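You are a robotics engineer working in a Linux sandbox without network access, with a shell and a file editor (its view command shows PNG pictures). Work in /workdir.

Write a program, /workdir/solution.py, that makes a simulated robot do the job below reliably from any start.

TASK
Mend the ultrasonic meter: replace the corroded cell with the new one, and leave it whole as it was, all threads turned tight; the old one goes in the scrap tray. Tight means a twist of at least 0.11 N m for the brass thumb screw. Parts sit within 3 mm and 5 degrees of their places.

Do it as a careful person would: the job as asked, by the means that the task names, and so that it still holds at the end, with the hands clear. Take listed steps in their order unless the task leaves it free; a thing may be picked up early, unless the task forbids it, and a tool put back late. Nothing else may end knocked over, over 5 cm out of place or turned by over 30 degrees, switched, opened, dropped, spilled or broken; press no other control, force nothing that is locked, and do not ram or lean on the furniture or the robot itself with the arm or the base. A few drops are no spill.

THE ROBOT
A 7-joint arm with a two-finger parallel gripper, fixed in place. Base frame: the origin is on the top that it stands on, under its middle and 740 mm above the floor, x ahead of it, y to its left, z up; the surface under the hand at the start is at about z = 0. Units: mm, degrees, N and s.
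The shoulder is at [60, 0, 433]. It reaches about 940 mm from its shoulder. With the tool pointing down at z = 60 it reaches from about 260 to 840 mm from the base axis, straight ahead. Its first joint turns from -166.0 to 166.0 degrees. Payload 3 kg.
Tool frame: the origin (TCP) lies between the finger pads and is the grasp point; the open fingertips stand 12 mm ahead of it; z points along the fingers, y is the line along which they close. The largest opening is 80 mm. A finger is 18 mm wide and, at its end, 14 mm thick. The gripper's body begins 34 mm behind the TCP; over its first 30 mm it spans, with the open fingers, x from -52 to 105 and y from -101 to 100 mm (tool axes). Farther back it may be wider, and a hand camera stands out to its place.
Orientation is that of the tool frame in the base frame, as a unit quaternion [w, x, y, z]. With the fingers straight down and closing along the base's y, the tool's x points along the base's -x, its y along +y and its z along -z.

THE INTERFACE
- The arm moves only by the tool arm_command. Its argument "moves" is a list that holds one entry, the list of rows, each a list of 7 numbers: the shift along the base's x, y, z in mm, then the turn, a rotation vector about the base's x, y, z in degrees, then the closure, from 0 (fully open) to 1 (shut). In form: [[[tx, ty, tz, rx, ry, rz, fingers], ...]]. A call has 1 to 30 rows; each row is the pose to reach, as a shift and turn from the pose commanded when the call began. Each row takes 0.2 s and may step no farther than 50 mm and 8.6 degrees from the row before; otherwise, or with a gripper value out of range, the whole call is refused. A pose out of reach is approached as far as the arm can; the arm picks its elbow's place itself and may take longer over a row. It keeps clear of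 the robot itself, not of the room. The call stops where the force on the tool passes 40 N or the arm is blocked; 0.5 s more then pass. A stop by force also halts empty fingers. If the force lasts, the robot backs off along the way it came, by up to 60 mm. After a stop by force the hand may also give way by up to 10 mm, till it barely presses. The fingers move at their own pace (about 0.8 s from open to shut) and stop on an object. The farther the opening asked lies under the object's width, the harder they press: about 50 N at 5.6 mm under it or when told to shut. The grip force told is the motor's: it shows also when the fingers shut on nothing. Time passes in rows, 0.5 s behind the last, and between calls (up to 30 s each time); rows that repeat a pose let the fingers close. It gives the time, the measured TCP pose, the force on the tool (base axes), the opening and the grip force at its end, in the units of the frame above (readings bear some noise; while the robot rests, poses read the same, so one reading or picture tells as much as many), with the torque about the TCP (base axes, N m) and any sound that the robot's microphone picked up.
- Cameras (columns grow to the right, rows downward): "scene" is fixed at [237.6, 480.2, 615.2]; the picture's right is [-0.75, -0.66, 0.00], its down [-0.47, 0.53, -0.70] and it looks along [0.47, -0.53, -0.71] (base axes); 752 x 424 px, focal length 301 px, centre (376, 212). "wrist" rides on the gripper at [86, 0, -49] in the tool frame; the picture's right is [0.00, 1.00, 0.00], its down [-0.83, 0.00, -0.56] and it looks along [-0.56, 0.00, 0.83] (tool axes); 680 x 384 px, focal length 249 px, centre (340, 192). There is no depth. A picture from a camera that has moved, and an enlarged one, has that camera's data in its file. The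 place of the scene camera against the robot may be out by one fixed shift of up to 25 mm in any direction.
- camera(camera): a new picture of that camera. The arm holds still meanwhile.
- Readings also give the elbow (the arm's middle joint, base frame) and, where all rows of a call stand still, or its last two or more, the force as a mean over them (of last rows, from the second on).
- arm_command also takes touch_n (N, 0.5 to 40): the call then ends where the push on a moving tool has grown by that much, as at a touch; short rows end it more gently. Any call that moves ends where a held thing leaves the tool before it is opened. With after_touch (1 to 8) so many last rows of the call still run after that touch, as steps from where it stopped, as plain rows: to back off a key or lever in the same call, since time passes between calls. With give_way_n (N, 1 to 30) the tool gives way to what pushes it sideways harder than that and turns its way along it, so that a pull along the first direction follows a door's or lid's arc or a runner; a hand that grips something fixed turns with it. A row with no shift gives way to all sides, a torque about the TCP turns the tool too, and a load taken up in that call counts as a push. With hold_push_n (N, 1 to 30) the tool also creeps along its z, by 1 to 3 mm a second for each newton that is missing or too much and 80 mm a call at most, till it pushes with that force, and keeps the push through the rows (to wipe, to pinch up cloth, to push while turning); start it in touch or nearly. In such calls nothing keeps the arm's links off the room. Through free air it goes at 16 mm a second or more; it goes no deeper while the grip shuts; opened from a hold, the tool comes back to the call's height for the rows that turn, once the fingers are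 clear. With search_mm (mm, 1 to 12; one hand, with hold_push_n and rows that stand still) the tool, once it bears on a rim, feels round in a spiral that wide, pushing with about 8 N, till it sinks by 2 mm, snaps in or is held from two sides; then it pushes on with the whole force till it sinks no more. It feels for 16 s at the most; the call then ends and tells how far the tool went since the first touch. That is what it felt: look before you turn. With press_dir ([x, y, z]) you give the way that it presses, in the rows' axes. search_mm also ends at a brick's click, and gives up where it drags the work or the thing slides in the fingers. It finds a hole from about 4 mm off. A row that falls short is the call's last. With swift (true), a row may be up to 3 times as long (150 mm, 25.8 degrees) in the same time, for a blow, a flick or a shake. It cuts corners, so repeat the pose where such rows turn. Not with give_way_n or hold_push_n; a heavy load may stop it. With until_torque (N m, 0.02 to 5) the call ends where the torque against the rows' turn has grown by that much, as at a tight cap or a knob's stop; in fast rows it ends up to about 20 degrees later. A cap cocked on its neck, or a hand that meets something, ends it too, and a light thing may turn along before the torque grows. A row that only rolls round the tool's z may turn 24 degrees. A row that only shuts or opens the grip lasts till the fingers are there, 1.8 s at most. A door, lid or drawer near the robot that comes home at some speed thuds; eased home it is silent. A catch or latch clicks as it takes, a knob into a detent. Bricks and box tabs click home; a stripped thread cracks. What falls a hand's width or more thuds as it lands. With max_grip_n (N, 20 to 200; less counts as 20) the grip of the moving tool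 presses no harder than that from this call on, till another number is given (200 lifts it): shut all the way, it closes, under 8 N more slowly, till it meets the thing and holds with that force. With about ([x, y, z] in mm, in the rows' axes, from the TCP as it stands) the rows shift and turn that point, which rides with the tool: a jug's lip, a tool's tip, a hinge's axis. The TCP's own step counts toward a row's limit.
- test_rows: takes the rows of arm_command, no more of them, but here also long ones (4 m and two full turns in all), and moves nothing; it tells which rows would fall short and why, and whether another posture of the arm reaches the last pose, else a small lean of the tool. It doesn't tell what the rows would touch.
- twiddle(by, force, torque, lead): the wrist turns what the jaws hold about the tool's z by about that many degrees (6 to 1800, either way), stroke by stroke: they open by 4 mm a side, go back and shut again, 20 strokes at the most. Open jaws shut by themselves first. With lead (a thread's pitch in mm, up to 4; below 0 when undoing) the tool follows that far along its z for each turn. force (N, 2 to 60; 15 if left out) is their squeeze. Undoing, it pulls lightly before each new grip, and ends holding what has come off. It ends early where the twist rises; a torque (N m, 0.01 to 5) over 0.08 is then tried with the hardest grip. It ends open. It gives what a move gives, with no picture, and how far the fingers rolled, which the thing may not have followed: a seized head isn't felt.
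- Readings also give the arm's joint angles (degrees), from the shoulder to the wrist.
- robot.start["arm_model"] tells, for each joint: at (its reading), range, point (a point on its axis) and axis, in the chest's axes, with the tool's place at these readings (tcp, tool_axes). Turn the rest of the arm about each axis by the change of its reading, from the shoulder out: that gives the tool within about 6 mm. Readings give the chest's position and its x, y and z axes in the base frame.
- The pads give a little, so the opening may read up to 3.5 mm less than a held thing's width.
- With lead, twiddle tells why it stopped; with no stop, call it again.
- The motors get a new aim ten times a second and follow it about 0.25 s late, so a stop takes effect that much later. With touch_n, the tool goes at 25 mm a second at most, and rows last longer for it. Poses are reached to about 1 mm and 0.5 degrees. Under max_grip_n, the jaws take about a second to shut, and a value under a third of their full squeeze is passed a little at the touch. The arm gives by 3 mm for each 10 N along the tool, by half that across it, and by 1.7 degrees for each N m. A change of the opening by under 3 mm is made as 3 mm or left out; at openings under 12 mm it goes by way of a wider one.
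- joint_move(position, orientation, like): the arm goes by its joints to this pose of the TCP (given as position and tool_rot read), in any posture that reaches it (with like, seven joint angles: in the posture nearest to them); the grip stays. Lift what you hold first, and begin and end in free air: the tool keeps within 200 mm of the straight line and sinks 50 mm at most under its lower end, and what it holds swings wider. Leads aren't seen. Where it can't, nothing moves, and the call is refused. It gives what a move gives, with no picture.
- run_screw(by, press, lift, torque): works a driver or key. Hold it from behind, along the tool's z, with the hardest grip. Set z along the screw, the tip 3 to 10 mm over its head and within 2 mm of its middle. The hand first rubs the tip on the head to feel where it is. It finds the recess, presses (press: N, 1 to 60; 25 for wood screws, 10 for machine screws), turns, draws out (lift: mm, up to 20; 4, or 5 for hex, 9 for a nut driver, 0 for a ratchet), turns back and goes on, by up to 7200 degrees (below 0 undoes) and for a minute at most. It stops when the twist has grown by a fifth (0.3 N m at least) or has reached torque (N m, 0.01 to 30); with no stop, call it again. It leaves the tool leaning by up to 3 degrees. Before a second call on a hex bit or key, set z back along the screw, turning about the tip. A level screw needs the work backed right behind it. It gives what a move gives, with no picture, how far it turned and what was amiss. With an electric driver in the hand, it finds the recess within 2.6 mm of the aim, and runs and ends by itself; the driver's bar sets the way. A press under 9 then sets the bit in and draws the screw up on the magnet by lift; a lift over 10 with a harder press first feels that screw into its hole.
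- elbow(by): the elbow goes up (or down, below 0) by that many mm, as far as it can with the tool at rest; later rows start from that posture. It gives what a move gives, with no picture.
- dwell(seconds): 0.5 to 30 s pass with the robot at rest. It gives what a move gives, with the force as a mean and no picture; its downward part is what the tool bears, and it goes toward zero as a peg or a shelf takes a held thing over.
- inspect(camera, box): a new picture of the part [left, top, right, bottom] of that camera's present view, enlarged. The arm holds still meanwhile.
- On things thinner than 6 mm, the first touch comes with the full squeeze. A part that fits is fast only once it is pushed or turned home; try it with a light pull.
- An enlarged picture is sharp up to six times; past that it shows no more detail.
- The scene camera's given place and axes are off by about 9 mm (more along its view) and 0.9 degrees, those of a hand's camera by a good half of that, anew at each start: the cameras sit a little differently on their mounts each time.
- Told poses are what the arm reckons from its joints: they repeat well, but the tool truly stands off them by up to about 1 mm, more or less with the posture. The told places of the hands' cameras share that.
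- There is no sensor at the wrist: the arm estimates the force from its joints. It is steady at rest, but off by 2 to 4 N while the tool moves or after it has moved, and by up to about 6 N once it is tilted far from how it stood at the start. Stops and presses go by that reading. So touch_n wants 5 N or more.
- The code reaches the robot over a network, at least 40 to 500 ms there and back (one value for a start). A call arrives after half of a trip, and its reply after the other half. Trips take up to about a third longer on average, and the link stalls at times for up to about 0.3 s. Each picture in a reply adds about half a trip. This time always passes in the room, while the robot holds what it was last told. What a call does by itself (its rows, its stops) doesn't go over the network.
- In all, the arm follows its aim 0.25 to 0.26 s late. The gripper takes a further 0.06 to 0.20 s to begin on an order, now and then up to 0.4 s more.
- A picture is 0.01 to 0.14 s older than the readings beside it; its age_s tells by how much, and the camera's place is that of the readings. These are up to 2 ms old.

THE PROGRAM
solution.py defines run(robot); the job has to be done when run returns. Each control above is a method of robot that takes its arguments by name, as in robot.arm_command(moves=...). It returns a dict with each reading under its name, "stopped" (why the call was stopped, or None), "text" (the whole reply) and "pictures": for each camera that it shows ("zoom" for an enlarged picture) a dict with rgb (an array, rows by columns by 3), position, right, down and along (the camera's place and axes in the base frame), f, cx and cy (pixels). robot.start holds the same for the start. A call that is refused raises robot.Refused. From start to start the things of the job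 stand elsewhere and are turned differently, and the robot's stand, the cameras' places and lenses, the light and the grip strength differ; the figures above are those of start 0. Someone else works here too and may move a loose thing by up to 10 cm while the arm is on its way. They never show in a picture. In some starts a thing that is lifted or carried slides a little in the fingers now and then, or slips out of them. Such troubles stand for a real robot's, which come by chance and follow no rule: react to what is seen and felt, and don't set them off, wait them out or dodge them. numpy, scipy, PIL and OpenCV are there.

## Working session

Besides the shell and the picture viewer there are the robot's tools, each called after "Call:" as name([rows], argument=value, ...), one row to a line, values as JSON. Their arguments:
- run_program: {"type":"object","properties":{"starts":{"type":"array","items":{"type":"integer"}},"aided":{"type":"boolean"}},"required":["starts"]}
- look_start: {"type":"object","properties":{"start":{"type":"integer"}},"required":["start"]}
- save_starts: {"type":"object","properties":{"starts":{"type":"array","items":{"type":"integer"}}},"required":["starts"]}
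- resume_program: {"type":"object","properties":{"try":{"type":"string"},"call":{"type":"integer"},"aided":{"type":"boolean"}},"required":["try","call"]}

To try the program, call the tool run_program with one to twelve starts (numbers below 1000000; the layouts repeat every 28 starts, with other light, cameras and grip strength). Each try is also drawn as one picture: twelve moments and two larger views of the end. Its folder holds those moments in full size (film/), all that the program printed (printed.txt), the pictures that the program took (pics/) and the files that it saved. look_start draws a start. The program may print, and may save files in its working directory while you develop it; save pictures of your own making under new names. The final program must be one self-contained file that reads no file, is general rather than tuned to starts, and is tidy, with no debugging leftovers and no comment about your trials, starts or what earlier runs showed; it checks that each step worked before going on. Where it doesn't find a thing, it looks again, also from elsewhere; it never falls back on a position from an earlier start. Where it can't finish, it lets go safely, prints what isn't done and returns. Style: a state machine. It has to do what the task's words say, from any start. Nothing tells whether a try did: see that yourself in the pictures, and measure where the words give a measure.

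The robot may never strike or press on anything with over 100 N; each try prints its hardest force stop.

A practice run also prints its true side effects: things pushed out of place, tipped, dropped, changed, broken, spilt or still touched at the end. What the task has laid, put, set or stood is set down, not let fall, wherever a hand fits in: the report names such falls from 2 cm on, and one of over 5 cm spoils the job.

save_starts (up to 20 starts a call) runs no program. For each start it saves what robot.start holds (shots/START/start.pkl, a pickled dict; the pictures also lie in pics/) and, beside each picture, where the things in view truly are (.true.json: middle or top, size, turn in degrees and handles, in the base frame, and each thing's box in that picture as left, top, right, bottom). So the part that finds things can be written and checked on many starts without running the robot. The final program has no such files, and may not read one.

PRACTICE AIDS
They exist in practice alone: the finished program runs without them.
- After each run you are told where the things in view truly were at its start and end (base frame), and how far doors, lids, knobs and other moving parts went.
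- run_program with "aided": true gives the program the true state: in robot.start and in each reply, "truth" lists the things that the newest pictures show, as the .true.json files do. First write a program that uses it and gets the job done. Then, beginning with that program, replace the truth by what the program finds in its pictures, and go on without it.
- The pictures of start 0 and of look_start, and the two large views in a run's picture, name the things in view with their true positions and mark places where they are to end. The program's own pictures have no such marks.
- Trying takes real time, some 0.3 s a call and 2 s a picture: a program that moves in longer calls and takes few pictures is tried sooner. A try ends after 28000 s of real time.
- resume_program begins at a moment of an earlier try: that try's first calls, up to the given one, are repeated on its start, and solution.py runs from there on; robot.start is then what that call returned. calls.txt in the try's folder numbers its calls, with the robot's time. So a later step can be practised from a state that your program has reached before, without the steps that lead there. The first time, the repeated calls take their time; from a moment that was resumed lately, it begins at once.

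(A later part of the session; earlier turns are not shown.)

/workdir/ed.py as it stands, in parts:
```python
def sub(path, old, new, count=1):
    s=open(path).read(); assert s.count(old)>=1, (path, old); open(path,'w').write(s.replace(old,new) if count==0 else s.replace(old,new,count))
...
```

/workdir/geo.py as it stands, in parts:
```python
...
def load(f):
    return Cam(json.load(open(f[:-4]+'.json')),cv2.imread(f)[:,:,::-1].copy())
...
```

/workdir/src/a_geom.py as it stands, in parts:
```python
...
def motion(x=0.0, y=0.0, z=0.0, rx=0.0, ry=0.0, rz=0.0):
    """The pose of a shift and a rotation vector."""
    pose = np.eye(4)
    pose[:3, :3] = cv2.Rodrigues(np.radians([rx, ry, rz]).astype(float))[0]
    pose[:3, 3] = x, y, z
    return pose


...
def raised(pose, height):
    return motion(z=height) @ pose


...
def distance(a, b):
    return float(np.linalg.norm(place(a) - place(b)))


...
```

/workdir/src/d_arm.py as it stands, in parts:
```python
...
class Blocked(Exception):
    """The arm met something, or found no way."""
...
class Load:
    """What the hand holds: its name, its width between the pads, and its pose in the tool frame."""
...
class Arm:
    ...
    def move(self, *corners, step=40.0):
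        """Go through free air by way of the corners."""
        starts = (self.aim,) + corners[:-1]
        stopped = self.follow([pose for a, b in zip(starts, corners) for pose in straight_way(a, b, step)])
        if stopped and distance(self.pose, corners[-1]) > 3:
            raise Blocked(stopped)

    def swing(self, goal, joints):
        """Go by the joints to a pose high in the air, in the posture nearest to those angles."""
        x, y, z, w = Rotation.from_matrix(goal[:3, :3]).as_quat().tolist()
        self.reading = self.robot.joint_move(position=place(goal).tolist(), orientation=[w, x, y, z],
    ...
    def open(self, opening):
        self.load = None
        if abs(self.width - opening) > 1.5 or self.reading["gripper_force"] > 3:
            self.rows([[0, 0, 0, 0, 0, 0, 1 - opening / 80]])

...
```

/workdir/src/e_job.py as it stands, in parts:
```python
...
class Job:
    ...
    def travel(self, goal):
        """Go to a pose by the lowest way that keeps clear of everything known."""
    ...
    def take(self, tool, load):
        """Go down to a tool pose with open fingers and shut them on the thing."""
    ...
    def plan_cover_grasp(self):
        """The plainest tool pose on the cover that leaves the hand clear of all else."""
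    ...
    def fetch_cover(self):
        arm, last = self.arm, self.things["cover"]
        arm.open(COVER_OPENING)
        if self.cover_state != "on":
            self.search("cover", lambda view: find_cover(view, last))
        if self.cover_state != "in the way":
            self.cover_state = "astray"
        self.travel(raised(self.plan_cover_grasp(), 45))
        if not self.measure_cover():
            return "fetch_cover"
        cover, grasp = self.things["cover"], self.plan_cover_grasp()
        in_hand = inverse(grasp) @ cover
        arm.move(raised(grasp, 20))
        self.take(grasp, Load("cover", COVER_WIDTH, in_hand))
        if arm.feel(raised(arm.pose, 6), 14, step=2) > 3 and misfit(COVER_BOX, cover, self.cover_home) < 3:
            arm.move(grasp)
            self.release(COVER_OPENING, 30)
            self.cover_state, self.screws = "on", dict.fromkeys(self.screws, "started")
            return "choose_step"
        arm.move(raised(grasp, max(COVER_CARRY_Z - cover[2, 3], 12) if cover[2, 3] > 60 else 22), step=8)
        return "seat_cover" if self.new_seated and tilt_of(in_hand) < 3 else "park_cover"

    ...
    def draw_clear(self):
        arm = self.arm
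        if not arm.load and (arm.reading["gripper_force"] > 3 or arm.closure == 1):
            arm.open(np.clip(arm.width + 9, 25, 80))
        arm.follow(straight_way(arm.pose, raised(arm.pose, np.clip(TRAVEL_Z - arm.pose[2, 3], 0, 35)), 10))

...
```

```bash
cd /workdir && sed -n 420,680p src/e_job.py
```

```text
        raise Blocked("the cover does not get to its place")

    def set_cover_down(self, goal):
        """Carry the cover low and set it down; gives how far from that pose it then lies."""
        arm = self.arm
        over = raised(goal, COVER_CARRY_Z - goal[2, 3] if goal[2, 3] > 60 else 22)
        if min(arm.held[2, 3], goal[2, 3]) < 60:
            self.travel(arm.bringing(raised(over, 10)))
        self.measure_held_cover()
        self.ease_cover(over)
        self.ease_cover(raised(goal, 9))
        arm.move(arm.bringing(raised(goal, 8)))
        down = arm.bringing(raised(goal, -1.5))
        if arm.feel(down, 12, step=2) > 4:
            arm.feel(down, 12, step=2)
        self.release(COVER_OPENING, 45)
        return misfit(COVER_BOX, self.things["cover"], goal) if self.measure_cover() else np.inf

    def park_cover(self):
        """The cover rests on the meter's flat top, a short way off, unless it has to go on the table."""
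        if self.cover_state != "in the way" and self.arm.held[2, 3] > 60:
            goal = self.meter @ motion(y=COVER_REST_Y, z=LCD_Z)
        else:
            goal = self.free_spot((0,), 0, COVER_OPENING)
        if self.set_cover_down(goal) < 4:
            self.cover_state = "parked"
        return "choose_step"

    def seat_cover(self):
        if self.set_cover_down(self.cover_home) < 2.5:
            self.things["cover"], self.cover_state = self.cover_home, "on"
        return "choose_step"

    # ------------------------------------------------------------ the cells

    def suits_holder(self, in_hand, width, obstacles, leeway=0):
        """Whether a cell that is held in that way can be pressed into the holder."""
        tool = self.seat @ inverse(in_hand)
        return (width < CELL_LENGTH and reachable(tool) and wrist_strain(tool) < 6 + leeway
                and tilt_of(tool) < 16 + 2 * leeway and gap(pack(hand_solids(tool, 25, width)), obstacles) > 1 - leeway)

    def plan_cell_grasp(self, name):
        """The plainest way to take a cell that leaves the hand clear of all else, or None."""
        cell, obstacles, best = self.things[name], self.obstacles(name), (np.inf, None)
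        for grasp in cell_grasps():
            if grasp.cost > best[0]:
                break
            tool = cell @ grasp.tool
            if reachable(tool) and gap(pack(hand_solids(tool, grasp.opening, 0)), obstacles) > 0.8:
                cost = grasp.cost + wrist_strain(tool) + max(40 - gap(pack(wrist_solids(tool)), obstacles), 0) / 2
                if name == "new cell":
                    direct = self.suits_holder(grasp.in_hand, grasp.width, obstacles)
                    cost += wrist_strain(self.seat @ inverse(grasp.in_hand)) if direct else 14
                best = min(best, (cost, grasp), key=lambda plan: plan[0])
        return best[1]

    def in_tray(self, pose):
        tray = self.things["scrap tray"]
        return tray is not None and np.all(np.abs(place(inverse(tray) @ pose)) < (62, 42, TRAY_HEIGHT))

    def fetch_cell(self):
        arm, name = self.arm, self.wanted_cell
        far = self.search(name, lambda view: find_cell(view, name, self.meter, self.leaflet))
        rough, grasp = self.things[name], self.plan_cell_grasp(name)
        if name == "old cell" and self.in_tray(rough):
            return "check_tray"
        arm.open(grasp.opening if grasp else 50)
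        over = raised(rough @ grasp.tool, 50) if grasp else self.lookout(place(rough), 80, wrist_angle(arm.pose))
        self.travel(raised(over, 20 * (self.misses % 3)))
        near = self.close_look(rough, CELL_BOX, 18)
        cell = find_cell(near, name, self.meter, self.leaflet, [rough])
        if cell is None or distance(cell, rough) > 12:
            self.things[name] = rough if cell is None else cell
            self.misses += cell is None
            return "fetch_cell"
        cell, _ = fit_outline([near, far], cell_outline, cell, (4, 4, 4, .01, 5, 6), (3, 1.5, 1))
        self.things[name] = cell = upright(raised(cell, max(CELL_RADIUS - cell[2, 3], 0)))
        grasp = self.plan_cell_grasp(name)
        if grasp is None:
            if distance(cell, self.things["cover"]) < 190:
                self.cover_state = "in the way"
            raise Blocked(f"the fingers find no room at the {name}")
        tool = cell @ grasp.tool
        arm.open(grasp.opening)
        self.travel(raised(tool, 28))
        self.take(tool, Load(name, grasp.width, grasp.in_hand))
        arm.move(raised(tool, 25), step=8)
        return "insert_cell" if self.old_binned else "bin_old_cell"

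    def pull_old_cell(self):
        grasp = from_above(self.seat, 4.5)
        self.arm.open(25)
        self.travel(raised(grasp, 28))
        self.old_pulled = True
        self.take(grasp, Load("old cell", 2 * CELL_RADIUS, inverse(grasp) @ self.seat))
        self.arm.move(raised(grasp, 25), step=4)
        return "bin_old_cell"

    def plan_drop(self):
        """A tool pose that holds the cell just over the tray's floor."""
        arm, obstacles, choices = self.arm, self.obstacles("scrap tray"), []
        for x, y, yaw, tilt in grid((0, -22, 22), (0, -10, 10), range(0, 360, 15), (0, -10, 10, -20, 20)):
            z = TRAY_FLOOR + CELL_RADIUS + 3 + 26 * np.sin(np.radians(abs(tilt)))
            tool = arm.bringing(self.things["scrap tray"] @ level(x, y, z, yaw) @ motion(ry=tilt))
            roll = abs(wrist_angle(tool) - wrist_angle(arm.pose))
            across = abs(np.sin(np.radians(yaw))) * (20 if arm.load.width < CELL_LENGTH else 200)
            choices.append((abs(x) + 3 * abs(y) + 4 * abs(tilt) + 0.1 * roll + across + 3 * wrist_strain(tool), tool))
        for _, tool in sorted(choices, key=lambda choice: choice[0]):
            if reachable(tool) and self.room(tool, obstacles, arm.width + 9) > 6:
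                return tool
        raise Blocked("the tray is out of reach")

    def bin_old_cell(self):
        arm = self.arm
        if self.things["scrap tray"] is None:
            self.search("scrap tray", find_tray)
        drop = self.plan_drop()
        self.travel(self.lookout(place(drop) - 55 * drop[:3, 0], 120, wrist_angle(drop)))
        last, self.things["scrap tray"] = self.things["scrap tray"], find_tray(arm.look())
        if self.things["scrap tray"] is None or distance(last, self.things["scrap tray"]) > 15:
            return "bin_old_cell"
        drop = self.plan_drop()
        self.travel(raised(drop, 40))
        if arm.feel(drop, 7) > 15:
            raise Blocked("the cell met something over the tray")
        self.release(arm.width + 9, 100)
        return "check_tray"

    def check_tray(self):
        self.arm.open(COVER_OPENING)
        tray = self.things["scrap tray"]
        view = self.close_look(tray, TRAY_PARTS[-1], 25)
        floor = apply(tray, grid(range(-62, 63, 2), range(-42, 43, 2), [TRAY_FLOOR + CELL_RADIUS]))
        area = 4 * np.count_nonzero(view.sample(view.hue_map("brown"), view.project(floor)) > 0.06)
        self.old_binned = area > 120
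        return "choose_step"

    def lay_cell_down(self):
        """Put the cell on the open table, where it can be taken as the holder needs."""
        arm, opening = self.arm, self.arm.width + 10
        goal = arm.bringing(self.free_spot(range(-90, 91, 30), CELL_RADIUS + 0.5, opening))
        self.travel(raised(goal, 20))
        arm.feel(goal, 7)
        self.release(opening, 30)
        return "choose_step"

    def measure_held_cell(self):
        """See how the cell lies in the fingers; gives whether it can go into the holder like that."""
        arm = self.arm
        cell = fit_held_cell(self.close_look(arm.held, CELL_BOX, 10), arm.held)
        if cell is not None:
            arm.load.pose = inverse(arm.pose) @ cell
        return cell is not None and self.suits_holder(arm.load.pose, arm.load.width, self.obstacles(), leeway=2)

    def insert_cell(self):
        arm, seat = self.arm, self.seat
        if not self.suits_holder(arm.load.pose, arm.load.width, self.obstacles(), leeway=1):
            return "lay_cell_down"
        self.travel(arm.bringing(motion(*(-45 * self.meter[:3, 1])) @ raised(seat, 34)))
        for height in (34, 21):
            if not self.measure_held_cell():
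                return "lay_cell_down"
            arm.move(arm.bringing(raised(seat, height)), step=15)
        self.measure_held_cell()
        arm.move(arm.bringing(raised(seat, 19)))
        arm.feel(arm.bringing(raised(seat, -6)), 22, step=2.5)
        if arm.held[2, 3] > seat[2, 3] + 4:
            arm.move(raised(arm.pose, 20), step=5)
            return "insert_cell"
        arm.move(arm.pose)
        self.release(25, 25)
        return "check_cell"

    def check_cell(self):
        """Press the cell home with the shut fingertips, and see that it lies the right way round."""
        arm, seat = self.arm, upright(self.seat)
        on_top = from_above(seat, CELL_RADIUS + FINGERTIP)
        arm.open(6)
        arm.move(raised(on_top, 10))
        arm.feel(raised(on_top, -6), 18, step=2.5)
        proud = arm.pose[2, 3] - on_top[2, 3]
        arm.move(raised(on_top, 42))
        arm.open(COVER_OPENING)
        cell = find_cell(self.close_look(seat, CELL_BOX, 12), "new cell", self.meter, self.leaflet)
        self.new_seated = cell is not None and -3 < proud < 1.5 and misfit((-25, 25, 0, 0, 0, 0), cell, seat) < 3
        return "choose_step"

    # ------------------------------------------------------------ ending, and mishaps

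    def withdraw(self):
        self.travel(self.lookout(place(self.meter), 280, -45))
        return "done"

    def draw_clear(self):
        arm = self.arm
        if not arm.load and (arm.reading["gripper_force"] > 3 or arm.closure == 1):
            arm.open(np.clip(arm.width + 9, 25, 80))
        arm.follow(straight_way(arm.pose, raised(arm.pose, np.clip(TRAVEL_Z - arm.pose[2, 3], 0, 35)), 10))

    def back_off(self):
        """Get clear after a mishap; what is still held is set down, to be taken afresh."""
        self.draw_clear()
        if self.arm.load:
            return "park_cover" if self.arm.load.name == "cover" else "lay_cell_down"
        return "choose_step"

    def unwind_arm(self):
        """Take the hand high up and bring the arm back into its plain posture."""
        arm = self.arm
        self.draw_clear()
        with suppress(Stuck):
            arm.move(raised(arm.pose, max(TRAVEL_Z - arm.pose[2, 3], 0)))
        if arm.pose[2, 3] > LEAFLET_HEIGHT + 70:
            goal = self.lookout(place(arm.pose), TRAVEL_Z, np.clip(wrist_angle(arm.pose), -110, 20))
            arm.swing(goal, (azimuth(goal), 0, 0, 125, 0, 55, wrist_angle(goal)))
        return "back_off" if arm.load else "choose_step"

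    def give_up(self, mishaps):
        """Set down what is held, let go and take the hand away."""
        arm = self.arm
        with suppress(*mishaps):
            if arm.load:
                getattr(self, self.back_off())()
        with suppress(*mishaps):
            if arm.load:
                arm.feel(raised(arm.pose, FINGERTIP - arm.pose[2, 3]), 7)
                arm.open(min(arm.width + 10, 80))
        with suppress(*mishaps):
            self.draw_clear()


# Each state, and how often it may be entered before the job is given up.
STATES = {"locate_meter": 5, "survey": 3, "choose_step": 90, "undo_screw": 10, "fetch_cover": 16, "park_cover": 8,
          "pull_old_cell": 3, "bin_old_cell": 10, "check_tray": 5, "fetch_cell": 24, "lay_cell_down": 8,
          "insert_cell": 12, "check_cell": 6, "seat_cover": 8, "start_screw": 8, "tighten_screw": 6, "withdraw": 3,
          "back_off": 24, "unwind_arm": 6}


def run(robot):
    job, state, visits = Job(robot), "locate_meter", Counter()
    setbacks = (Blocked, robot.Refused, ValueError, cv2.error)  # the last two come from fits that break down
    try:
        while state != "done":
            visits[state] += 1
            if visits[state] > STATES[state]:
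                raise Unfinished(f"the step {state} failed again and again")
            try:
                state = getattr(job, state)()
            except Dropped as dropped:
                name, pose = dropped.args
                job.things[name], state = pose, "back_off"
            except Stuck:
                state = "unwind_arm"
            except setbacks:
                state = "back_off"
    except Unfinished as reason:
        job.give_up(setbacks + (Dropped, Unfinished))
        print(f"Stopped: {reason}. Not done: {'; '.join(job.left_to_do()) or 'the hand is not back'}.")
```

```bash
cd /workdir && cat src/a_geom.py && cat x_coverdrop.py && cat show.sh build.sh ed.py
```

```text
"""Change the cell of the ultrasonic meter.

A state machine: find the meter, calibrate the hand camera on its display, undo the thumb screws,
lift the cover off with the screws hanging in it, put the old cell in the scrap tray, press the new
one in with its red end at the red post, put the cover back and tighten the screws.

Units are mm, degrees and N. Poses are 4x4 matrices. The meter's frame lies on the table under the
middle of the cover, with x toward the red post and y toward the display.
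"""
import itertools
from collections import Counter
from contextlib import suppress
from dataclasses import dataclass
from functools import cache

import cv2
import numpy as np
from scipy import ndimage
from scipy.optimize import least_squares
from scipy.spatial.transform import Rotation

# ---------------------------------------------------------------- sizes of the parts

DECK_Z = 78.0
SCREW_X = 44.0
HEAD_RADIUS = 9.0
THREAD_PITCH, THREAD_ANGLE = 0.7, 2200.0
COVER_LENGTH, COVER_WIDTH, COVER_HEIGHT = 111.0, 45.0, 28.0
CELL_RADIUS, CELL_RIM_RADIUS = 9.0, 8.8
CELL_BACK, CELL_BAND, CELL_FRONT = -24.35, 16.1, 23.55
CELL_LENGTH, CELL_SEAT_Z, CELL_ON_CLIPS_Z = 50.0, 91.0, 97.5
SLEEVE_HUES, SLEEVE_XS, BAND_XS = {"old cell": "brown", "new cell": "green"}, range(-20, 13, 4), (18, 20, 22)
LCD = (-3.5, 45.5, 35.4, 58.9)
LCD_Z = 84.3
TRAY_LENGTH, TRAY_WIDTH, TRAY_HEIGHT, TRAY_FLOOR = 140.0, 100.0, 30.0, 4.0
LEAFLET_WIDTH, LEAFLET_HEIGHT, LEAFLET_LEAN, LEAFLET_DEPTH = 420.0, 265.0, 125.0, 195.0

# Boxes are (x0, x1, y0, y1, z0, z1).
METER_BODY = (-57, 57, -24, 68, 0, LCD_Z)
METER_PLATE = (-104, 104, -28, 76, 0, 11)
METER_PARTS = [(-57, 57, -24, 68, 0, DECK_Z), (-57, 57, 28, 68, DECK_Z, LCD_Z),  # case, display
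               (-65, 65, -1, 51, 0, 58), (-79, 79, 10, 40, 20, 52), METER_PLATE]  # clamp, pipe
CELL_HOLDER = [(-31, -25.5, -16, 16, DECK_Z, 100), (25.5, 31, -16, 16, DECK_Z, 100),  # posts
               (-23, -17, -13, 13, DECK_Z, 96), (17, 23, -13, 13, DECK_Z, 96)]  # clips
SCREW_STAND = [(168, 250, 98, 126, 0, 43), (155, 265, 98, 126, 0, 8)]
PEG_STRIP = [(150, 342, -14, 17, 0, 4)] + [(x - 3, x + 3, y - 1.5, y + 1.5, 0, 13)
                                           for x in (180, 220, 270, 310) for y in (-9.5, 12.5)]
COVER_BOX = (-COVER_LENGTH / 2, COVER_LENGTH / 2, -COVER_WIDTH / 2, COVER_WIDTH / 2, 0, COVER_HEIGHT)
HEAD_BOXES = [(x - 11, x + 11, -11, 11, COVER_HEIGHT, COVER_HEIGHT + 21) for x in (-SCREW_X, SCREW_X)]
CELL_BOX = (-26, 26, -9, 9, -9, 9)
TRAY_PARTS = [(-72, -61, -52, 52, 0, 32), (61, 72, -52, 52, 0, 32), (-72, 72, -52, -41, 0, 32),
              (-72, 72, 41, 52, 0, 32), (-72, 72, -52, 52, 0, TRAY_FLOOR)]
SHAPES = {"cover": [COVER_BOX] + HEAD_BOXES, "old cell": [CELL_BOX], "new cell": [CELL_BOX], "scrap tray": TRAY_PARTS}

# The robot: its slab and mast in the base frame, its hand in the tool frame.
SHOULDER, SHOULDER_Z = np.array([60.0, 0.0]), 433.0
WRIST_BEHIND, WRIST_INWARD, WRIST_REACH = 207.0, 88.0, 695.0
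WRIST_ANGLES = (-223.0, 130.0)
ROBOT_STAND = [(-230, 145, -115, 220, 0, 102), (-200, -130, 145, 215, 0, 900)]
TABLE = (-2000, 2000, -2000, 2000, -100, 0)
FINGERTIP = 12.0
HAND_BOXES = [(-24, 24, -101, 101, -105, -34), (-53, -24, -17, 17, -88, -45),
              (70, 106, -16, 16, -88, -42), (24, 70, -7, 7, -100, -65), (-45, 45, -90, 85, -160, -105)]
WRIST_BOXES = [(-120, 46, -48, 56, -52, 82), (-136, -40, -48, 130, -36, 82)]


def finger_boxes(opening, narrowest=None):
    """The two fingers; with narrowest, all the room that they pass through while they close that far."""
    inner, outer = (opening if narrowest is None else narrowest) / 2, opening / 2
    return [(-9, 9, *sorted((side * inner, side * (outer + thickness))), top, tip)
            for side in (-1, 1) for thickness, top, tip in ((14, -8, FINGERTIP), (19, -16, -8), (25, -34, -16))]


# ---------------------------------------------------------------- poses

DOWN = np.diag([1.0, -1.0, -1.0, 1.0])  # frame @ DOWN is the tool pointing down, its camera on the frame's +x side


def wrap(angle):
    return (angle + 180.0) % 360.0 - 180.0


def unit(vector):
    return vector / np.linalg.norm(vector, axis=-1, keepdims=True)


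def heading(vector):
    return float(np.degrees(np.arctan2(vector[1], vector[0])))


def motion(x=0.0, y=0.0, z=0.0, rx=0.0, ry=0.0, rz=0.0):
    """The pose of a shift and a rotation vector."""
    pose = np.eye(4)
    pose[:3, :3] = cv2.Rodrigues(np.radians([rx, ry, rz]).astype(float))[0]
    pose[:3, 3] = x, y, z
    return pose


def level(x, y, z, yaw):
    return motion(x, y, z, rz=yaw)


def raised(pose, height):
    return motion(z=height) @ pose


def inverse(pose):
    return np.linalg.inv(pose)


def apply(pose, points):
    return np.asarray(points, float) @ pose[:3, :3].T + pose[:3, 3]


def place(pose):
    return pose[:3, 3]


def yaw_of(pose):
    return heading(pose[:3, 0])


def tilt_of(pose):
    return float(np.degrees(np.arccos(np.clip(abs(pose[2, 2]), 0, 1))))


def rotation_between(start, end):
    return Rotation.from_matrix(end[:3, :3] @ start[:3, :3].T).as_rotvec(degrees=True)


def stepped(pose, step):
    """A pose after a shift and a turn about its own origin, both in the base's axes."""
    after = motion(0, 0, 0, *step[3:6]) @ pose
    after[:3, 3] = place(pose) + step[:3]
    return after


def step_between(start, end):
    return np.concatenate([place(end) - place(start), rotation_between(start, end)])


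def distance(a, b):
    return float(np.linalg.norm(place(a) - place(b)))


def grown(box, margin):
    return tuple(np.array(box) + margin * np.array([-1, 1, -1, 1, -1, 1]))


def pack(solids):
    """Turn (pose, box) pairs into arrays of middles, axes and half sizes."""
    poses, boxes = np.array([pose for pose, _ in solids]), np.array([box for _, box in solids], float)
    middles = (poses[:, :3, :3] @ (boxes[:, ::2] + boxes[:, 1::2])[..., None] / 2)[..., 0] + poses[:, :3, 3]
    return middles, poses[:, :3, :3].transpose(0, 2, 1), (boxes[:, 1::2] - boxes[:, ::2]) / 2


def gap(first, second):
    """The least gap between two packs of boxes, by separating axes; below 0 where they overlap."""
    (middle_a, axes_a, half_a), (middle_b, axes_b, half_b) = first, second
    pairs = len(middle_a), len(middle_b)
    crossed = np.cross(axes_a[:, None, :, None], axes_b[None, :, None]).reshape(*pairs, 9, 3)
    ways = np.concatenate([np.broadcast_to(axes_a[:, None], (*pairs, 3, 3)),
                           np.broadcast_to(axes_b[None], (*pairs, 3, 3)), unit(crossed + 1e-9)], 2)
    apart = np.abs(ways @ (middle_b[None] - middle_a[:, None])[..., None])[..., 0]
    apart -= np.abs(ways @ (axes_a * half_a[..., None]).transpose(0, 2, 1)[:, None]).sum(-1)
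    apart -= np.abs(ways @ (axes_b * half_b[..., None]).transpose(0, 2, 1)[None]).sum(-1)
    return float(apart.max(-1).min())


def hidden_by(box, eye, points):
    """Which points the box hides from the eye; all are given in the box's frame."""
    ray = points - eye
    ray = np.where(np.abs(ray) < 1e-9, 1e-9, ray)
    a, b = (np.array(box[::2]) - eye) / ray, (np.array(box[1::2]) - eye) / ray
    enter, leave = np.minimum(a, b).max(-1), np.maximum(a, b).min(-1)
    return (enter < leave) & (leave > 0) & (enter < 0.995)


def ring(x, radius, count=48):
    """A circle about the x axis."""
    angles = np.linspace(0, 2 * np.pi, count, endpoint=False)
    return np.stack([np.full(count, x), radius * np.cos(angles), radius * np.sin(angles)], 1)


def grid(*axes):
    return np.array(list(itertools.product(*axes)), float)


def corners_of(box):
    return grid(box[:2], box[2:4], box[4:])


def misfit(box, a, b):
    """How far apart a box's corners lie at two poses, at most."""
    return float(np.linalg.norm(apply(a, corners_of(box)) - apply(b, corners_of(box)), axis=1).max())

import random,os; _R=random.Random(os.urandom(8))
Job.start_screw=lambda self: 'withdraw'
_FAULTS={'cover':[_R.randrange(9,19)]}
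_pc=Job.park_cover
def _again(self):
    r=_pc(self)
    if self.cover_state=='parked':
        _N.append(1)
        if len(_N)>=3: raise Unfinished('test over')
        self.new_seated=True; _FAULTS['cover']=[_R.randrange(9,19)]
    return r
def _home(self):
    if len(_N)>=2: raise Unfinished('test over')
    self.new_seated=False; _FAULTS['cover']=[_R.randrange(9,19)]; return 'choose_step'
_N=[]; Job.park_cover=_again; Job.start_screw=_home
#!/bin/bash
# show.sh run start...
r=$1; shift
for s in "$@"; do echo "######## $s"; grep -v ' lcd \| pull rise\|screw   ' runs/${r}_start$s/log.txt | cut -c1-${W:-230}; done
#!/bin/bash
# build.sh [dev]
cd /workdir
cat src/a_geom.py src/b_view.py src/c_find.py src/d_arm.py src/e_job.py > solution.py
if [ "$1" = dev ]; then cat src/z_dev.py >> solution.py; [ -n "$2" ] && echo "$2" >> solution.py; fi
python3 -c "import ast;ast.parse(open('solution.py').read())" && wc -l solution.py
def sub(path, old, new, count=1):
    s=open(path).read(); assert s.count(old)>=1, (path, old); open(path,'w').write(s.replace(old,new) if count==0 else s.replace(old,new,count))
def between(path, a, b, new):
    s=open(path).read(); i=s.index(a); j=s.index(b,i) if b else len(s); open(path,'w').write(s[:i]+new+s[j:])
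G,V,F,A,J,Z=('src/%s.py'%n for n in ('a_geom','b_view','c_find','d_arm','e_job','z_dev'))
```

```bash
cd /workdir && W=210 ./show.sh 049 534 | tail -90 | cut -c1-210; cat src/z_dev.py
```

```text
 227.5 fit_cover (540.5 234.1 107.4 y179.9 p-0.0 r0.2) guess (540.5 234.4 108.1 y179.9 p-0.1 r0.1)   TRUE ery cover [540.0, 235.0, 122.0] y180.0 t0
 230.4 fit_cover (540.5 234.5 94.1 y-179.7 p-0.1 r0.0) guess (540.4 234.3 93.7 y-179.7 p-0.0 r0.2)   TRUE ery cover [540.0, 235.0, 109.0] y-180.0 t0
 235.7 fit_cover (540.2 233.8 83.3 y-179.7 p-0.1 r0.2) guess (540.1 234.1 83.6 y-179.7 p0.0 r0.0)   TRUE ery cover [540.0, 234.0, 98.0] y-180.0 t0
 235.7 == fetch_cover (call 112)
 237.5 find_cover (537.0 235.1 90.2 y180.0 p3.1 r-1.0)   TRUE ery cover [540.0, 234.0, 98.0] y-180.0 t0
 240.6 fit_cover (540.2 233.8 83.8 y-179.7 p-0.1 r0.3) guess (537.0 235.1 90.2 y180.0 p3.1 r-1.0)   TRUE ery cover [540.0, 234.0, 98.0] y-180.0 t0
 248.3 == seat_cover (call 121)
 248.3 fit_cover (540.1 234.2 107.5 y-179.6 p0.2 r-0.2) guess (539.8 234.1 108.0 y-179.7 p-0.2 r0.3)   TRUE ery cover [540.0, 234.0, 122.0] y-180.0 t0
     DROP cover [539.4, 283.9, 131.7]
       !! Dropped ('cover',) at ['seat_cover:1431', 'set_cover_down:1411', 'ease_cover:1398', 'feel:946', 'follow:915', 'rows:903']
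 253.8 == back_off (call 125)
 256.4 == fetch_cover (call 127)
 259.2 find_cover (541.5 280.6 91.7 y179.8 p0.2 r-22.3)   TRUE ery cover [541.0, 276.0, 105.0] y180.0 t22
 261.3 fit_cover (541.5 280.6 91.7 y179.8 p-0.0 r-22.0) guess (541.5 280.6 91.7 y179.8 p0.2 r-22.3)   TRUE ery cover [541.0, 276.0, 105.0] y180.0 t22
       !! Blocked ('the fingers did not close on the cover',) at ['fetch_cover:1377', 'take:1191']
 265.9 == back_off (call 135)
 269.3 == fetch_cover (call 137)
 271.9 find_cover (540.3 290.9 78.0 y-179.8 p0.1 r-0.0)   TRUE ery cover [540.0, 292.0, 92.0] y180.0 t0
 274.2 fit_cover (540.2 291.4 77.5 y-179.9 p-0.0 r0.2) guess (540.3 290.9 78.0 y-179.8 p0.1 r-0.0)   TRUE ery cover [540.0, 292.0, 92.0] y180.0 t0
 282.4 == seat_cover (call 147)
 282.4 fit_cover (540.3 291.5 108.0 y-179.7 p0.3 r-0.3) guess (540.2 291.5 107.9 y-179.8 p0.0 r0.3)   TRUE ery cover [540.0, 292.0, 123.0] y-180.0 t0
 286.1 fit_cover (540.4 291.2 108.3 y-179.7 p0.0 r0.2) guess (540.3 291.5 108.5 y-179.7 p-0.1 r0.1)   TRUE ery cover [540.0, 292.0, 123.0] y-180.0 t0
 289.5 fit_cover (540.0 291.7 86.4 y-179.7 p-0.1 r-0.6) guess (539.7 291.5 86.5 y-179.7 p-0.1 r-0.4)   TRUE ery cover [539.0, 292.0, 101.0] y-180.0 t1
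 296.2 fit_cover (539.9 290.7 77.3 y179.9 p0.1 r0.2) guess (540.4 291.3 77.5 y-179.8 p0.2 r-0.0)   TRUE ery cover [539.0, 291.0, 92.0] y180.0 t0
 296.2 == start_screw (call 159)
 296.2 == fetch_cover (call 159)
 297.5 fit_cover (539.9 290.9 77.5 y179.9 p0.0 r0.2) guess (540.0 291.2 78.0 y-179.9 p0.0 r0.0)   TRUE ery cover [539.0, 291.0, 92.0] y180.0 t0
 305.8 == park_cover (call 166)
 305.8 fit_cover (539.4 290.4 107.5 y-179.7 p0.2 r0.2) guess (539.8 290.5 108.1 y179.9 p-0.0 r0.1)   TRUE ery cover [539.0, 291.0, 122.0] y-180.0 t0
     DROP cover [540.2, 266.8, 133.5]
       !! Dropped ('cover',) at ['_again:1766', 'park_cover:1426', 'set_cover_down:1411', 'ease_cover:1398', 'feel:946', 'follow:915', 'rows:903']
 311.8 == back_off (call 170)
 314.8 == fetch_cover (call 172)
 317.6 find_cover (541.1 279.8 91.7 y-179.7 p0.1 r-22.9)   TRUE ery cover [541.0, 275.0, 105.0] y-180.0 t22
 320.2 fit_cover (541.3 279.8 91.9 y-179.7 p-0.0 r-22.0) guess (541.1 279.8 91.7 y-179.7 p0.1 r-22.9)   TRUE ery cover [541.0, 275.0, 105.0] y-180.0 t22
 327.4 == park_cover (call 182)
 327.4 fit_cover (541.5 276.5 107.2 y179.6 p0.0 r-22.1) guess (541.3 277.4 106.3 y-180.0 p0.2 r-21.8)   TRUE ery cover [541.0, 272.0, 121.0] y180.0 t22
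 333.7 fit_cover (539.6 232.4 106.2 y179.8 p0.1 r0.1) guess (539.7 231.8 106.4 y179.7 p0.1 r0.3)   TRUE ery cover [539.0, 233.0, 121.0] y180.0 t0
 336.0 fit_cover (539.6 231.7 106.1 y179.8 p0.1 r-0.0) guess (539.8 232.0 105.9 y179.8 p0.1 r0.1)   TRUE ery cover [539.0, 232.0, 121.0] y180.0 t0
 338.3 fit_cover (539.6 231.7 106.5 y179.8 p0.1 r0.1) guess (539.5 231.5 106.5 y179.8 p0.1 r-0.0)   TRUE ery cover [539.0, 232.0, 121.0] y180.0 t0
 340.6 fit_cover (539.5 231.8 106.4 y179.8 p0.1 r0.1) guess (539.6 231.9 106.4 y179.8 p0.1 r0.1)   TRUE ery cover [539.0, 232.0, 121.0] y180.0 t0
 342.9 fit_cover (540.3 231.9 106.0 y179.8 p0.1 r0.1) guess (540.1 232.0 106.2 y179.8 p0.1 r0.1)   TRUE ery cover [540.0, 232.0, 121.0] y180.0 t0
       !! Blocked ('the cover does not get to its place',) at ['_again:1766', 'park_cover:1426', 'set_cover_down:1411', 'ease_cover:1402']
 342.9 == back_off (call 198)
     #199 arm_command t344.6 p[539.6, 230.4, 160.5] F[0.0, -0.5, -0.1] w18.9 g0.2 J7 1 stopped in row 5: the held thing left the tool; the commanded pose is  
       !! Dropped ('cover',) at ['back_off:1603', 'draw_clear:1599', 'follow:915', 'rows:903']
 344.6 == back_off (call 199)
 347.5 == fetch_cover (call 201)
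 350.1 find_cover None   TRUE ery cover [545.0, 186.0, 27.0] y174.0 t120
 354.4 find_cover None   TRUE ery cover [545.0, 186.0, 27.0] y174.0 t120
 358.6 find_cover (529.2 212.2 113.2 y180.0 p-0.3 r-14.9)   TRUE ery cover [545.0, 186.0, 27.0] y174.0 t120
 363.1 fit_cover None guess (529.2 212.2 113.2 y180.0 p-0.3 r-14.9)   TRUE ery cover [545.0, 186.0, 27.0] y174.0 t120
 363.1 == fetch_cover (call 210)
 366.9 find_cover None   TRUE ery cover [545.0, 186.0, 27.0] y174.0 t120
 370.9 find_cover None   TRUE ery cover [545.0, 186.0, 27.0] y174.0 t120
 375.3 find_cover None   TRUE ery cover [545.0, 186.0, 27.0] y174.0 t120
 379.4 find_cover None   TRUE ery cover [545.0, 186.0, 27.0] y174.0 t120
 382.5 find_cover (570.9 294.7 72.2 y179.8 p2.9 r-15.5)   TRUE ery cover [545.0, 186.0, 27.0] y174.0 t120
 389.9 fit_cover None guess (570.9 294.7 72.2 y179.8 p2.9 r-15.5)   TRUE ery cover [545.0, 186.0, 27.0] y174.0 t120
 389.9 == fetch_cover (call 223)
 393.2 find_cover None   TRUE ery cover [545.0, 186.0, 27.0] y174.0 t120
 395.7 find_cover (522.3 268.1 37.6 y-174.6 p-11.5 r22.9)   TRUE ery cover [545.0, 186.0, 27.0] y174.0 t120
       !! Blocked ('the fingers find no room at the cover',) at ['fetch_cover:1371', 'plan_cover_grasp:1362']
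 395.7 == back_off (call 227)
 398.0 == fetch_cover (call 228)
 399.4 find_cover (508.0 298.7 83.6 y-178.7 p-9.8 r-5.3)   TRUE ery cover [545.0, 186.0, 27.0] y174.0 t120
 403.5 fit_cover None guess (508.0 298.7 83.6 y-178.7 p-9.8 r-5.3)   TRUE ery cover [545.0, 186.0, 27.0] y174.0 t120
 403.5 == fetch_cover (call 232)
 406.8 find_cover None   TRUE ery cover [545.0, 186.0, 27.0] y174.0 t120
 411.1 find_cover (498.5 307.4 101.9 y-177.7 p-7.2 r-6.4)   TRUE ery cover [545.0, 186.0, 27.0] y174.0 t120
 414.2 fit_cover None guess (498.5 307.4 101.9 y-177.7 p-7.2 r-6.4)   TRUE ery cover [545.0, 186.0, 27.0] y174.0 t120
 414.2 == fetch_cover (call 238)
 417.5 find_cover None   TRUE ery cover [545.0, 186.0, 27.0] y174.0 t120
 420.9 find_cover (508.8 297.2 73.0 y-178.2 p-6.8 r-11.9)   TRUE ery cover [545.0, 186.0, 27.0] y174.0 t120
 424.4 fit_cover (512.8 289.4 66.9 y179.9 p-1.0 r-2.8) guess (508.8 297.2 73.0 y-178.2 p-6.8 r-11.9)   TRUE ery cover [545.0, 186.0, 27.0] y174.0 t120
       !! Blocked ('the fingers did not close on the cover',) at ['fetch_cover:1377', 'take:1191']
 430.9 == back_off (call 247)
 434.1 == fetch_cover (call 249)
 436.6 find_cover None   TRUE ery cover [545.0, 186.0, 27.0] y174.0 t120
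 441.4 find_cover (494.4 304.4 98.9 y-178.5 p-0.4 r-7.7)   TRUE ery cover [545.0, 186.0, 27.0] y174.0 t120
 445.1 fit_cover None guess (494.4 304.4 98.9 y-178.5 p-0.4 r-7.7)   TRUE ery cover [545.0, 186.0, 27.0] y174.0 t120
 445.1 == fetch_cover (call 256)
 448.4 find_cover None   TRUE ery cover [545.0, 186.0, 27.0] y174.0 t120
 452.3 find_cover (506.1 296.5 72.2 y-179.0 p-3.7 r-11.9)   TRUE ery cover [545.0, 186.0, 27.0] y174.0 t120
 456.2 fit_cover None guess (506.1 296.5 72.2 y-179.0 p-3.7 r-11.9)   TRUE ery cover [545.0, 186.0, 27.0] y174.0 t120
 456.2 == fetch_cover (call 262)
 459.8 find_cover None   TRUE ery cover [545.0, 186.0, 27.0] y174.0 t120
 464.0 find_cover (499.8 307.2 101.6 y-177.5 p-8.7 r-7.2)   TRUE ery cover [545.0, 186.0, 27.0] y174.0 t120
 467.0 fit_cover None guess (499.8 307.2 101.6 y-177.5 p-8.7 r-7.2)   TRUE ery cover [545.0, 186.0, 27.0] y174.0 t120
END (540.0 291.2 -0.0 y-179.9 p0.0 r0.0) ery cover [545.0, 186.0, 27.0] y174.0 t120 | new cell [341.0, 415.0, 9.0] y-106.0 t0 | crap tray [770.0, 170.0, 15.0] y180.0 t0 | oded cell [540.0, 292.0, 91.0] y180.0 t


# ================================================================ DEV ONLY
import pickle as _pk, time as _time, traceback as _tb
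_REC, _LOG, _EVENTS = [], [], []
_TRUTH = {}
def _log(*a): _LOG.append(' '.join(str(x) for x in a))
def _fmt(v):
    if isinstance(v, np.ndarray) and v.shape == (4, 4):
        return '(%.1f %.1f %.1f y%.1f p%.1f r%.1f)' % (*v[:3, 3], yaw_of(v), np.degrees(np.arcsin(np.clip(v[2, 0], -1, 1))), np.degrees(np.arcsin(np.clip(v[2, 1], -1, 1))))
    if isinstance(v, np.ndarray): return str(np.round(v, 2).tolist())
    if isinstance(v, float): return '%.2f' % v
    return str(v)
def _truth(names):
    return ' | '.join('%s %s y%s t%s' % (t['name'][-9:], t.get('centre', t.get('top')), t['yaw'], t.get('tilt')) for t in _TRUTH.values() if any(n in t['name'] for n in names))
def _now(): return _JOBS[0].arm.reading['time'] if _JOBS else 0
def _watch(owner, name, names, show=lambda r, a: _fmt(r)):
    get, put = (globals().get, globals().__setitem__) if owner is None else (lambda n: getattr(owner, n), lambda n, f: setattr(owner, n, f))
    f = get(name)
    def g(*a, **k):
        r = f(*a, **k); n = names(a) if callable(names) else names
        _log('%6.1f %s' % (_now(), name), show(r, a), ('  TRUE ' + _truth(n)) if _TRUTH and n else '')
        if name in ('fit_held_cell', 'fit_cover'):
            if r is None: _EVENTS.append('unseen')
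            elif distance(r, a[1]) > 3 and _JOBS[0].arm.load: _EVENTS.append('slid%.0f' % distance(r, a[1]))
        return r
    put(name, g)
_cellname = lambda n: ['new cell' if n == 'new cell' else 'corroded']
_watch(None, 'find_cell', lambda a: _cellname(a[1])); _watch(None, 'find_tray', ['tray']); _watch(None, 'find_cover', ['cover']); _watch(None, 'find_leaflet', ['leaf'])
_watch(None, 'fit_cover', ['cover'], lambda r, a: _fmt(r) + ' guess ' + _fmt(a[1])); _watch(None, 'fit_held_cell', ['new cell'], lambda r, a: _fmt(r) + ' guess ' + _fmt(a[1]))
_watch(None, 'calibrate', ['cover'], lambda r, a: '%d %s %s' % (len(a[0]), _fmt(r[0]), _fmt(r[1])))
_watch(Arm, 'twiddle', ['screw'], lambda r, a: r.split('chest axes')[1].split('\n', 1)[1:])
_watch(Job, 'screw_is_held', []); _watch(Job, 'leave_screw', ['screw'], lambda r, a: a[1:])
_watch(Job, 'plan_cell_grasp', lambda a: _cellname(a[1]), lambda r, a: _fmt(a[0].things[a[1]]) + (' none' if r is None else ' cost %.1f op %d w %d tool %s' % (r.cost, r.opening, r.width, _fmt(a[0].things[a[1]] @ r.tool))))
class _Spy:
    def __init__(s, r): s.r = r; s.start = r.start; s.Refused = r.Refused; s.n = 0; s.last = r.start; s.state = ''
    def __getattr__(s, name):
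        f = getattr(s.r, name)
        def call(**k):
            load = _JOBS[0].arm.load if _JOBS else None
            if name == 'arm_command' and load and _FAULTS.get(load.name):
                rows = k['moves'][0]; left = _FAULTS[load.name]
                if left[0] < len(rows) - 1:
                    n = left.pop(0); _EVENTS.append('[drop %s]' % load.name); o = 1 - (load.width + 6) / 80
                    k = dict(moves=[[r if i < n else r[:6] + [o] for i, r in enumerate(rows[:n + 3])]], **({'touch_n': k['touch_n']} if 'touch_n' in k else {}))
                    d = f(**k); s.n += 1; _log('     DROP', load.name, d['position'])
                    k = dict(moves=[[[0, 0, 0, 0, 0, 0, o]] * 2]); d = f(**k); s.n += 1; d['stopped'] = 'dev drop'; d['gripper_force'] = 0; s.last = d
                    return d
                left[0] -= len(rows) - 1
            d = f(**k); s.n += 1
            ts = d.get('truth') or []
            if any('screw' in t['name'] for t in ts):
                for key in [key for key in _TRUTH if 'screw' in key]: del _TRUTH[key]
            for i, t in enumerate(ts): _TRUTH[t['name'] + (str(i) if 'screw' in t['name'] else '')] = t
            if 'position' in d: s.last = d
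            if name in ('camera', 'inspect'):
                p = list(d['pictures'].values())[0]
                _REC.append(dict(n=s.n, state=s.state, kind=name, cam=k['camera'], pic={a: b for a, b in p.items() if a != 'rgb'}, truth=d.get('truth'),
                                 reading={a: b for a, b in s.last.items() if a not in ('pictures', 'truth', 'text', 'arm_model')}))
            elif 'position' in d:
                if d.get('stopped') or d.get('sound') or _VERBOSE:
                    _log('     #%d %s t%.1f p%s F%s w%s g%s J7 %.0f %s %s' % (s.n, name, d['time'], d['position'], d['wrist_force'], d['grip_width'], d['gripper_force'], d['joint angles'][6], (d['stopped'] or '')[:70], d.get('sound') or ''))
            return d
        return call
_VERBOSE = False
_JOBS, _FAULTS, _PRESET = [], {}, None
_SHORT = {'locate_meter': 'L', 'survey': 'S', 'undo_screw': 'u', 'fetch_cover': 'fC', 'park_cover': 'pC', 'pull_old_cell': 'pull', 'bin_old_cell': 'bin', 'check_tray': 'ct',
          'fetch_cell': 'fc', 'insert_cell': 'ins', 'check_cell': 'cc', 'seat_cover': 'sC', 'start_screw': 's', 'tighten_screw': 't', 'withdraw': 'W', 'back_off': 'BACK'}
_run = run
def run(robot):
    spy = _Spy(robot)
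    jobs = _JOBS
    if _PRESET:
        spy.start = dict(robot.start, pictures=spy.camera(camera='wrist')['pictures'])
        init = Job.__init__
        def preset(self, r):
            init(self, r); P = {k: np.array(v) for k, v in _PRESET.items()}
            self.set_meter(P['meter']); self.leaflet = P['leaflet']; self.arm.mount_error = P['mount']; self.arm.cast = P['cast']
            self.things.update({'scrap tray': P['tray'], 'new cell': P['cell']}); self.screws = {1: 'loose', -1: 'loose'}; self.surveyed = True
            self.arm.closure = 1 - self.arm.width / 80
        Job.__init__ = preset; Job.locate_meter = lambda self: 'choose_step'
    for name, f in list(vars(Job).items()):
        if callable(f) and f.__code__.co_argcount == 1 and not name.startswith('_') and name in _STATES:
            def wrap_(f, name):
                def g(self):
                    if not jobs: jobs.append(self)
                    spy.state = name; _EVENTS.append(_SHORT.get(name, name))
                    _log('%6.1f == %s (call %d)' % (self.arm.reading['time'], name, spy.n))
                    try: return f(self)
                    except Exception as e:
                        _EVENTS.append('!%s(%s)' % (type(e).__name__, str(e.args[0] if e.args else '')[:60]))
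                        _log('       !! %s %s at %s' % (type(e).__name__, e.args[:1], [x.name + ':' + str(x.lineno) for x in _tb.extract_tb(e.__traceback__)][1:])); raise
                return g
            setattr(Job, name, wrap_(f, name))
    try: _run(spy)
    finally:
        j = jobs[0]
        _log('END', _fmt(j.meter), _truth(['cover', 'screw', 'cell', 'tray']))
        open('log.txt', 'w').write('\n'.join(_LOG) + '\n'); print(' '.join(_EVENTS))
        _pk.dump(dict(rec=_REC, mount=j.arm.mount_error, cast=j.arm.cast, meter=j.meter, leaflet=j.leaflet, things=j.things, truth=_TRUTH), open('rec.pkl', 'wb'))
_STATES = [s for s in STATES if s != "choose_step"]
```

```bash
cd /workdir && sed -n '172,200p' runs/049_start534/calls.txt | cut -c1-330; ls runs/049_start534 | head
```

```text
172 314.8 s arm_command
173 316.1 s arm_command
174 317.6 s arm_command
175 317.7 s camera
176 320.2 s arm_command
177 320.3 s inspect
178 321.4 s arm_command
179 323.3 s arm_command
180 324.8 s arm_command
181 326.2 s arm_command
182 327.4 s arm_command
183 327.6 s inspect
184 330.7 s arm_command
185 333.7 s arm_command
186 333.8 s inspect
187 335.0 s arm_command
188 336.0 s arm_command
189 336.1 s inspect
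190 337.3 s arm_command
191 338.3 s arm_command
192 338.4 s inspect
193 339.6 s arm_command
194 340.6 s arm_command
195 340.7 s inspect
196 341.8 s arm_command
197 342.9 s arm_command
198 343.0 s inspect
199 344.6 s arm_command
200 345.8 s arm_command
calls.txt
film
film.png
log.txt
pics
printed.txt
rec.pkl
solution.py
```

```bash
cd /workdir && python3 -c "
import pickle
R=pickle.load(open('runs/049_start534/rec.pkl','rb'))
for r in R['rec']:
    if 170<r['n']<200:
        d=r['reading']; print(r['n'],d['position'],d['tool_rot'],d['wrist_force'],d['wrist_torque'],d['grip_width'],d['joint angles'],d['stopped'])
print(R['meter'][:3,3])
"; cat t19.py | head -30
```

```text
175 [540.1, 264.5, 258.2] [-0.002, 0.004, 1.0, -0.003] [0.6, 0.2, -1.4] [-0.03, 0.17, -0.03] 57.3 [68.6, 19.2, -39.7, 126.8, 18.6, 40.1, 16.6] None
177 [541.4, 267.2, 159.7] [-0.002, -0.001, 0.981, 0.196] [0.0, -2.4, -0.8] [0.11, 0.1, 0.04] 57.3 [45.0, 28.6, -16.6, 126.3, 65.2, 30.3, -27.8] None
183 [541.4, 268.9, 127.7] [-0.002, 0.0, 0.982, 0.189] [-0.1, -1.9, 2.4] [-0.07, -0.01, -0.01] 44.5 [44.6, 33.5, -15.4, 123.9, 69.1, 28.8, -30.9] None
186 [539.7, 232.5, 128.2] [-0.004, 0.0, 1.0, -0.005] [-0.1, -0.9, -0.1] [0.05, -0.06, -0.08] 44.5 [61.0, 36.4, -31.2, 125.8, 39.7, 28.5, -1.4] None
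189 [539.9, 232.1, 127.9] [-0.004, 0.0, 1.0, -0.005] [-0.8, -3.1, 0.7] [0.14, -0.07, -0.17] 44.5 [62.2, 36.9, -32.5, 125.7, 41.2, 29.1, -2.5] None
192 [539.8, 231.9, 128.3] [-0.004, 0.0, 1.0, -0.005] [-1.4, -1.6, -0.7] [0.07, -0.18, -0.21] 44.5 [62.2, 36.9, -32.5, 125.7, 41.1, 29.1, -2.4] None
195 [539.8, 232.1, 128.2] [-0.004, 0.0, 1.0, -0.005] [-0.4, -0.6, -0.2] [-0.03, -0.1, -0.19] 44.5 [62.2, 36.9, -32.4, 125.8, 41.1, 29.0, -2.3] None
198 [540.4, 232.3, 128.0] [-0.004, 0.0, 1.0, -0.005] [-0.6, -1.6, -0.3] [0.02, -0.02, -0.05] 44.5 [62.1, 37.0, -32.4, 125.6, 41.1, 29.1, -2.3] None
[ 5.39965789e+02  2.91176364e+02 -9.00206863e-03]
from t2 import *
# t19.py RUN_START:call[,call].. : sheet of pictures taken at/after those calls
ims=[]
for a in sys.argv[1:]:
    d,cs=a.split(':'); r=load_run('runs/'+d.replace('/','_start'))
    for c in cs.split(','):
        x=next(x for x in r['rec'] if x['n']>=int(c)); ims.append(label(cv2.imread(x['file']),'%s #%d %s'%(d,x['n'],x['state'])))
sheet([cv2.resize(i,None,fx=.75,fy=.75,interpolation=cv2.INTER_AREA) for i in ims],3,'pics/t.png')
```

```bash
cd /workdir && cp -r src bak/src_1115 && python3 - <<'E'
from ed import *
sub(G,'''def raised(pose, height):
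    return motion(z=height) @ pose''','''def raised(pose, height, up=(0, 0, 1)):
    return motion(*np.multiply(height, up)) @ pose''')
sub(A,'''            raise Blocked(stopped)

    def swing''','''            raise Blocked(stopped)
        if distance(self.pose, self.aim) > 1.5:  # in free air the tool stands where it is commanded
            self.aim = self.pose

    def swing''')
sub(J,'''        self.travel(raised(self.plan_cover_grasp(), 45))
''','''        self.travel(raised(self.plan_cover_grasp(), 45, self.things["cover"][:3, 2]))
''')
sub(J,'''        arm.move(raised(grasp, 20))
        self.take(grasp, Load("cover"''','''        arm.move(raised(grasp, 20, cover[:3, 2]))
        self.take(grasp, Load("cover"''')
sub(J,'''        self.draw_clear()
        if self.arm.load:
            return "park_cover" if self.arm.load.name == "cover" else "lay_cell_down"
        return "choose_step"
''','''        if self.arm.load and self.arm.load.name == "cover":
            return "park_cover"
        self.draw_clear()
        return "lay_cell_down" if self.arm.load else "choose_step"
''')
E
./build.sh dev "$(cat x_coverdrop.py)"
```

```text
1777 solution.py
```

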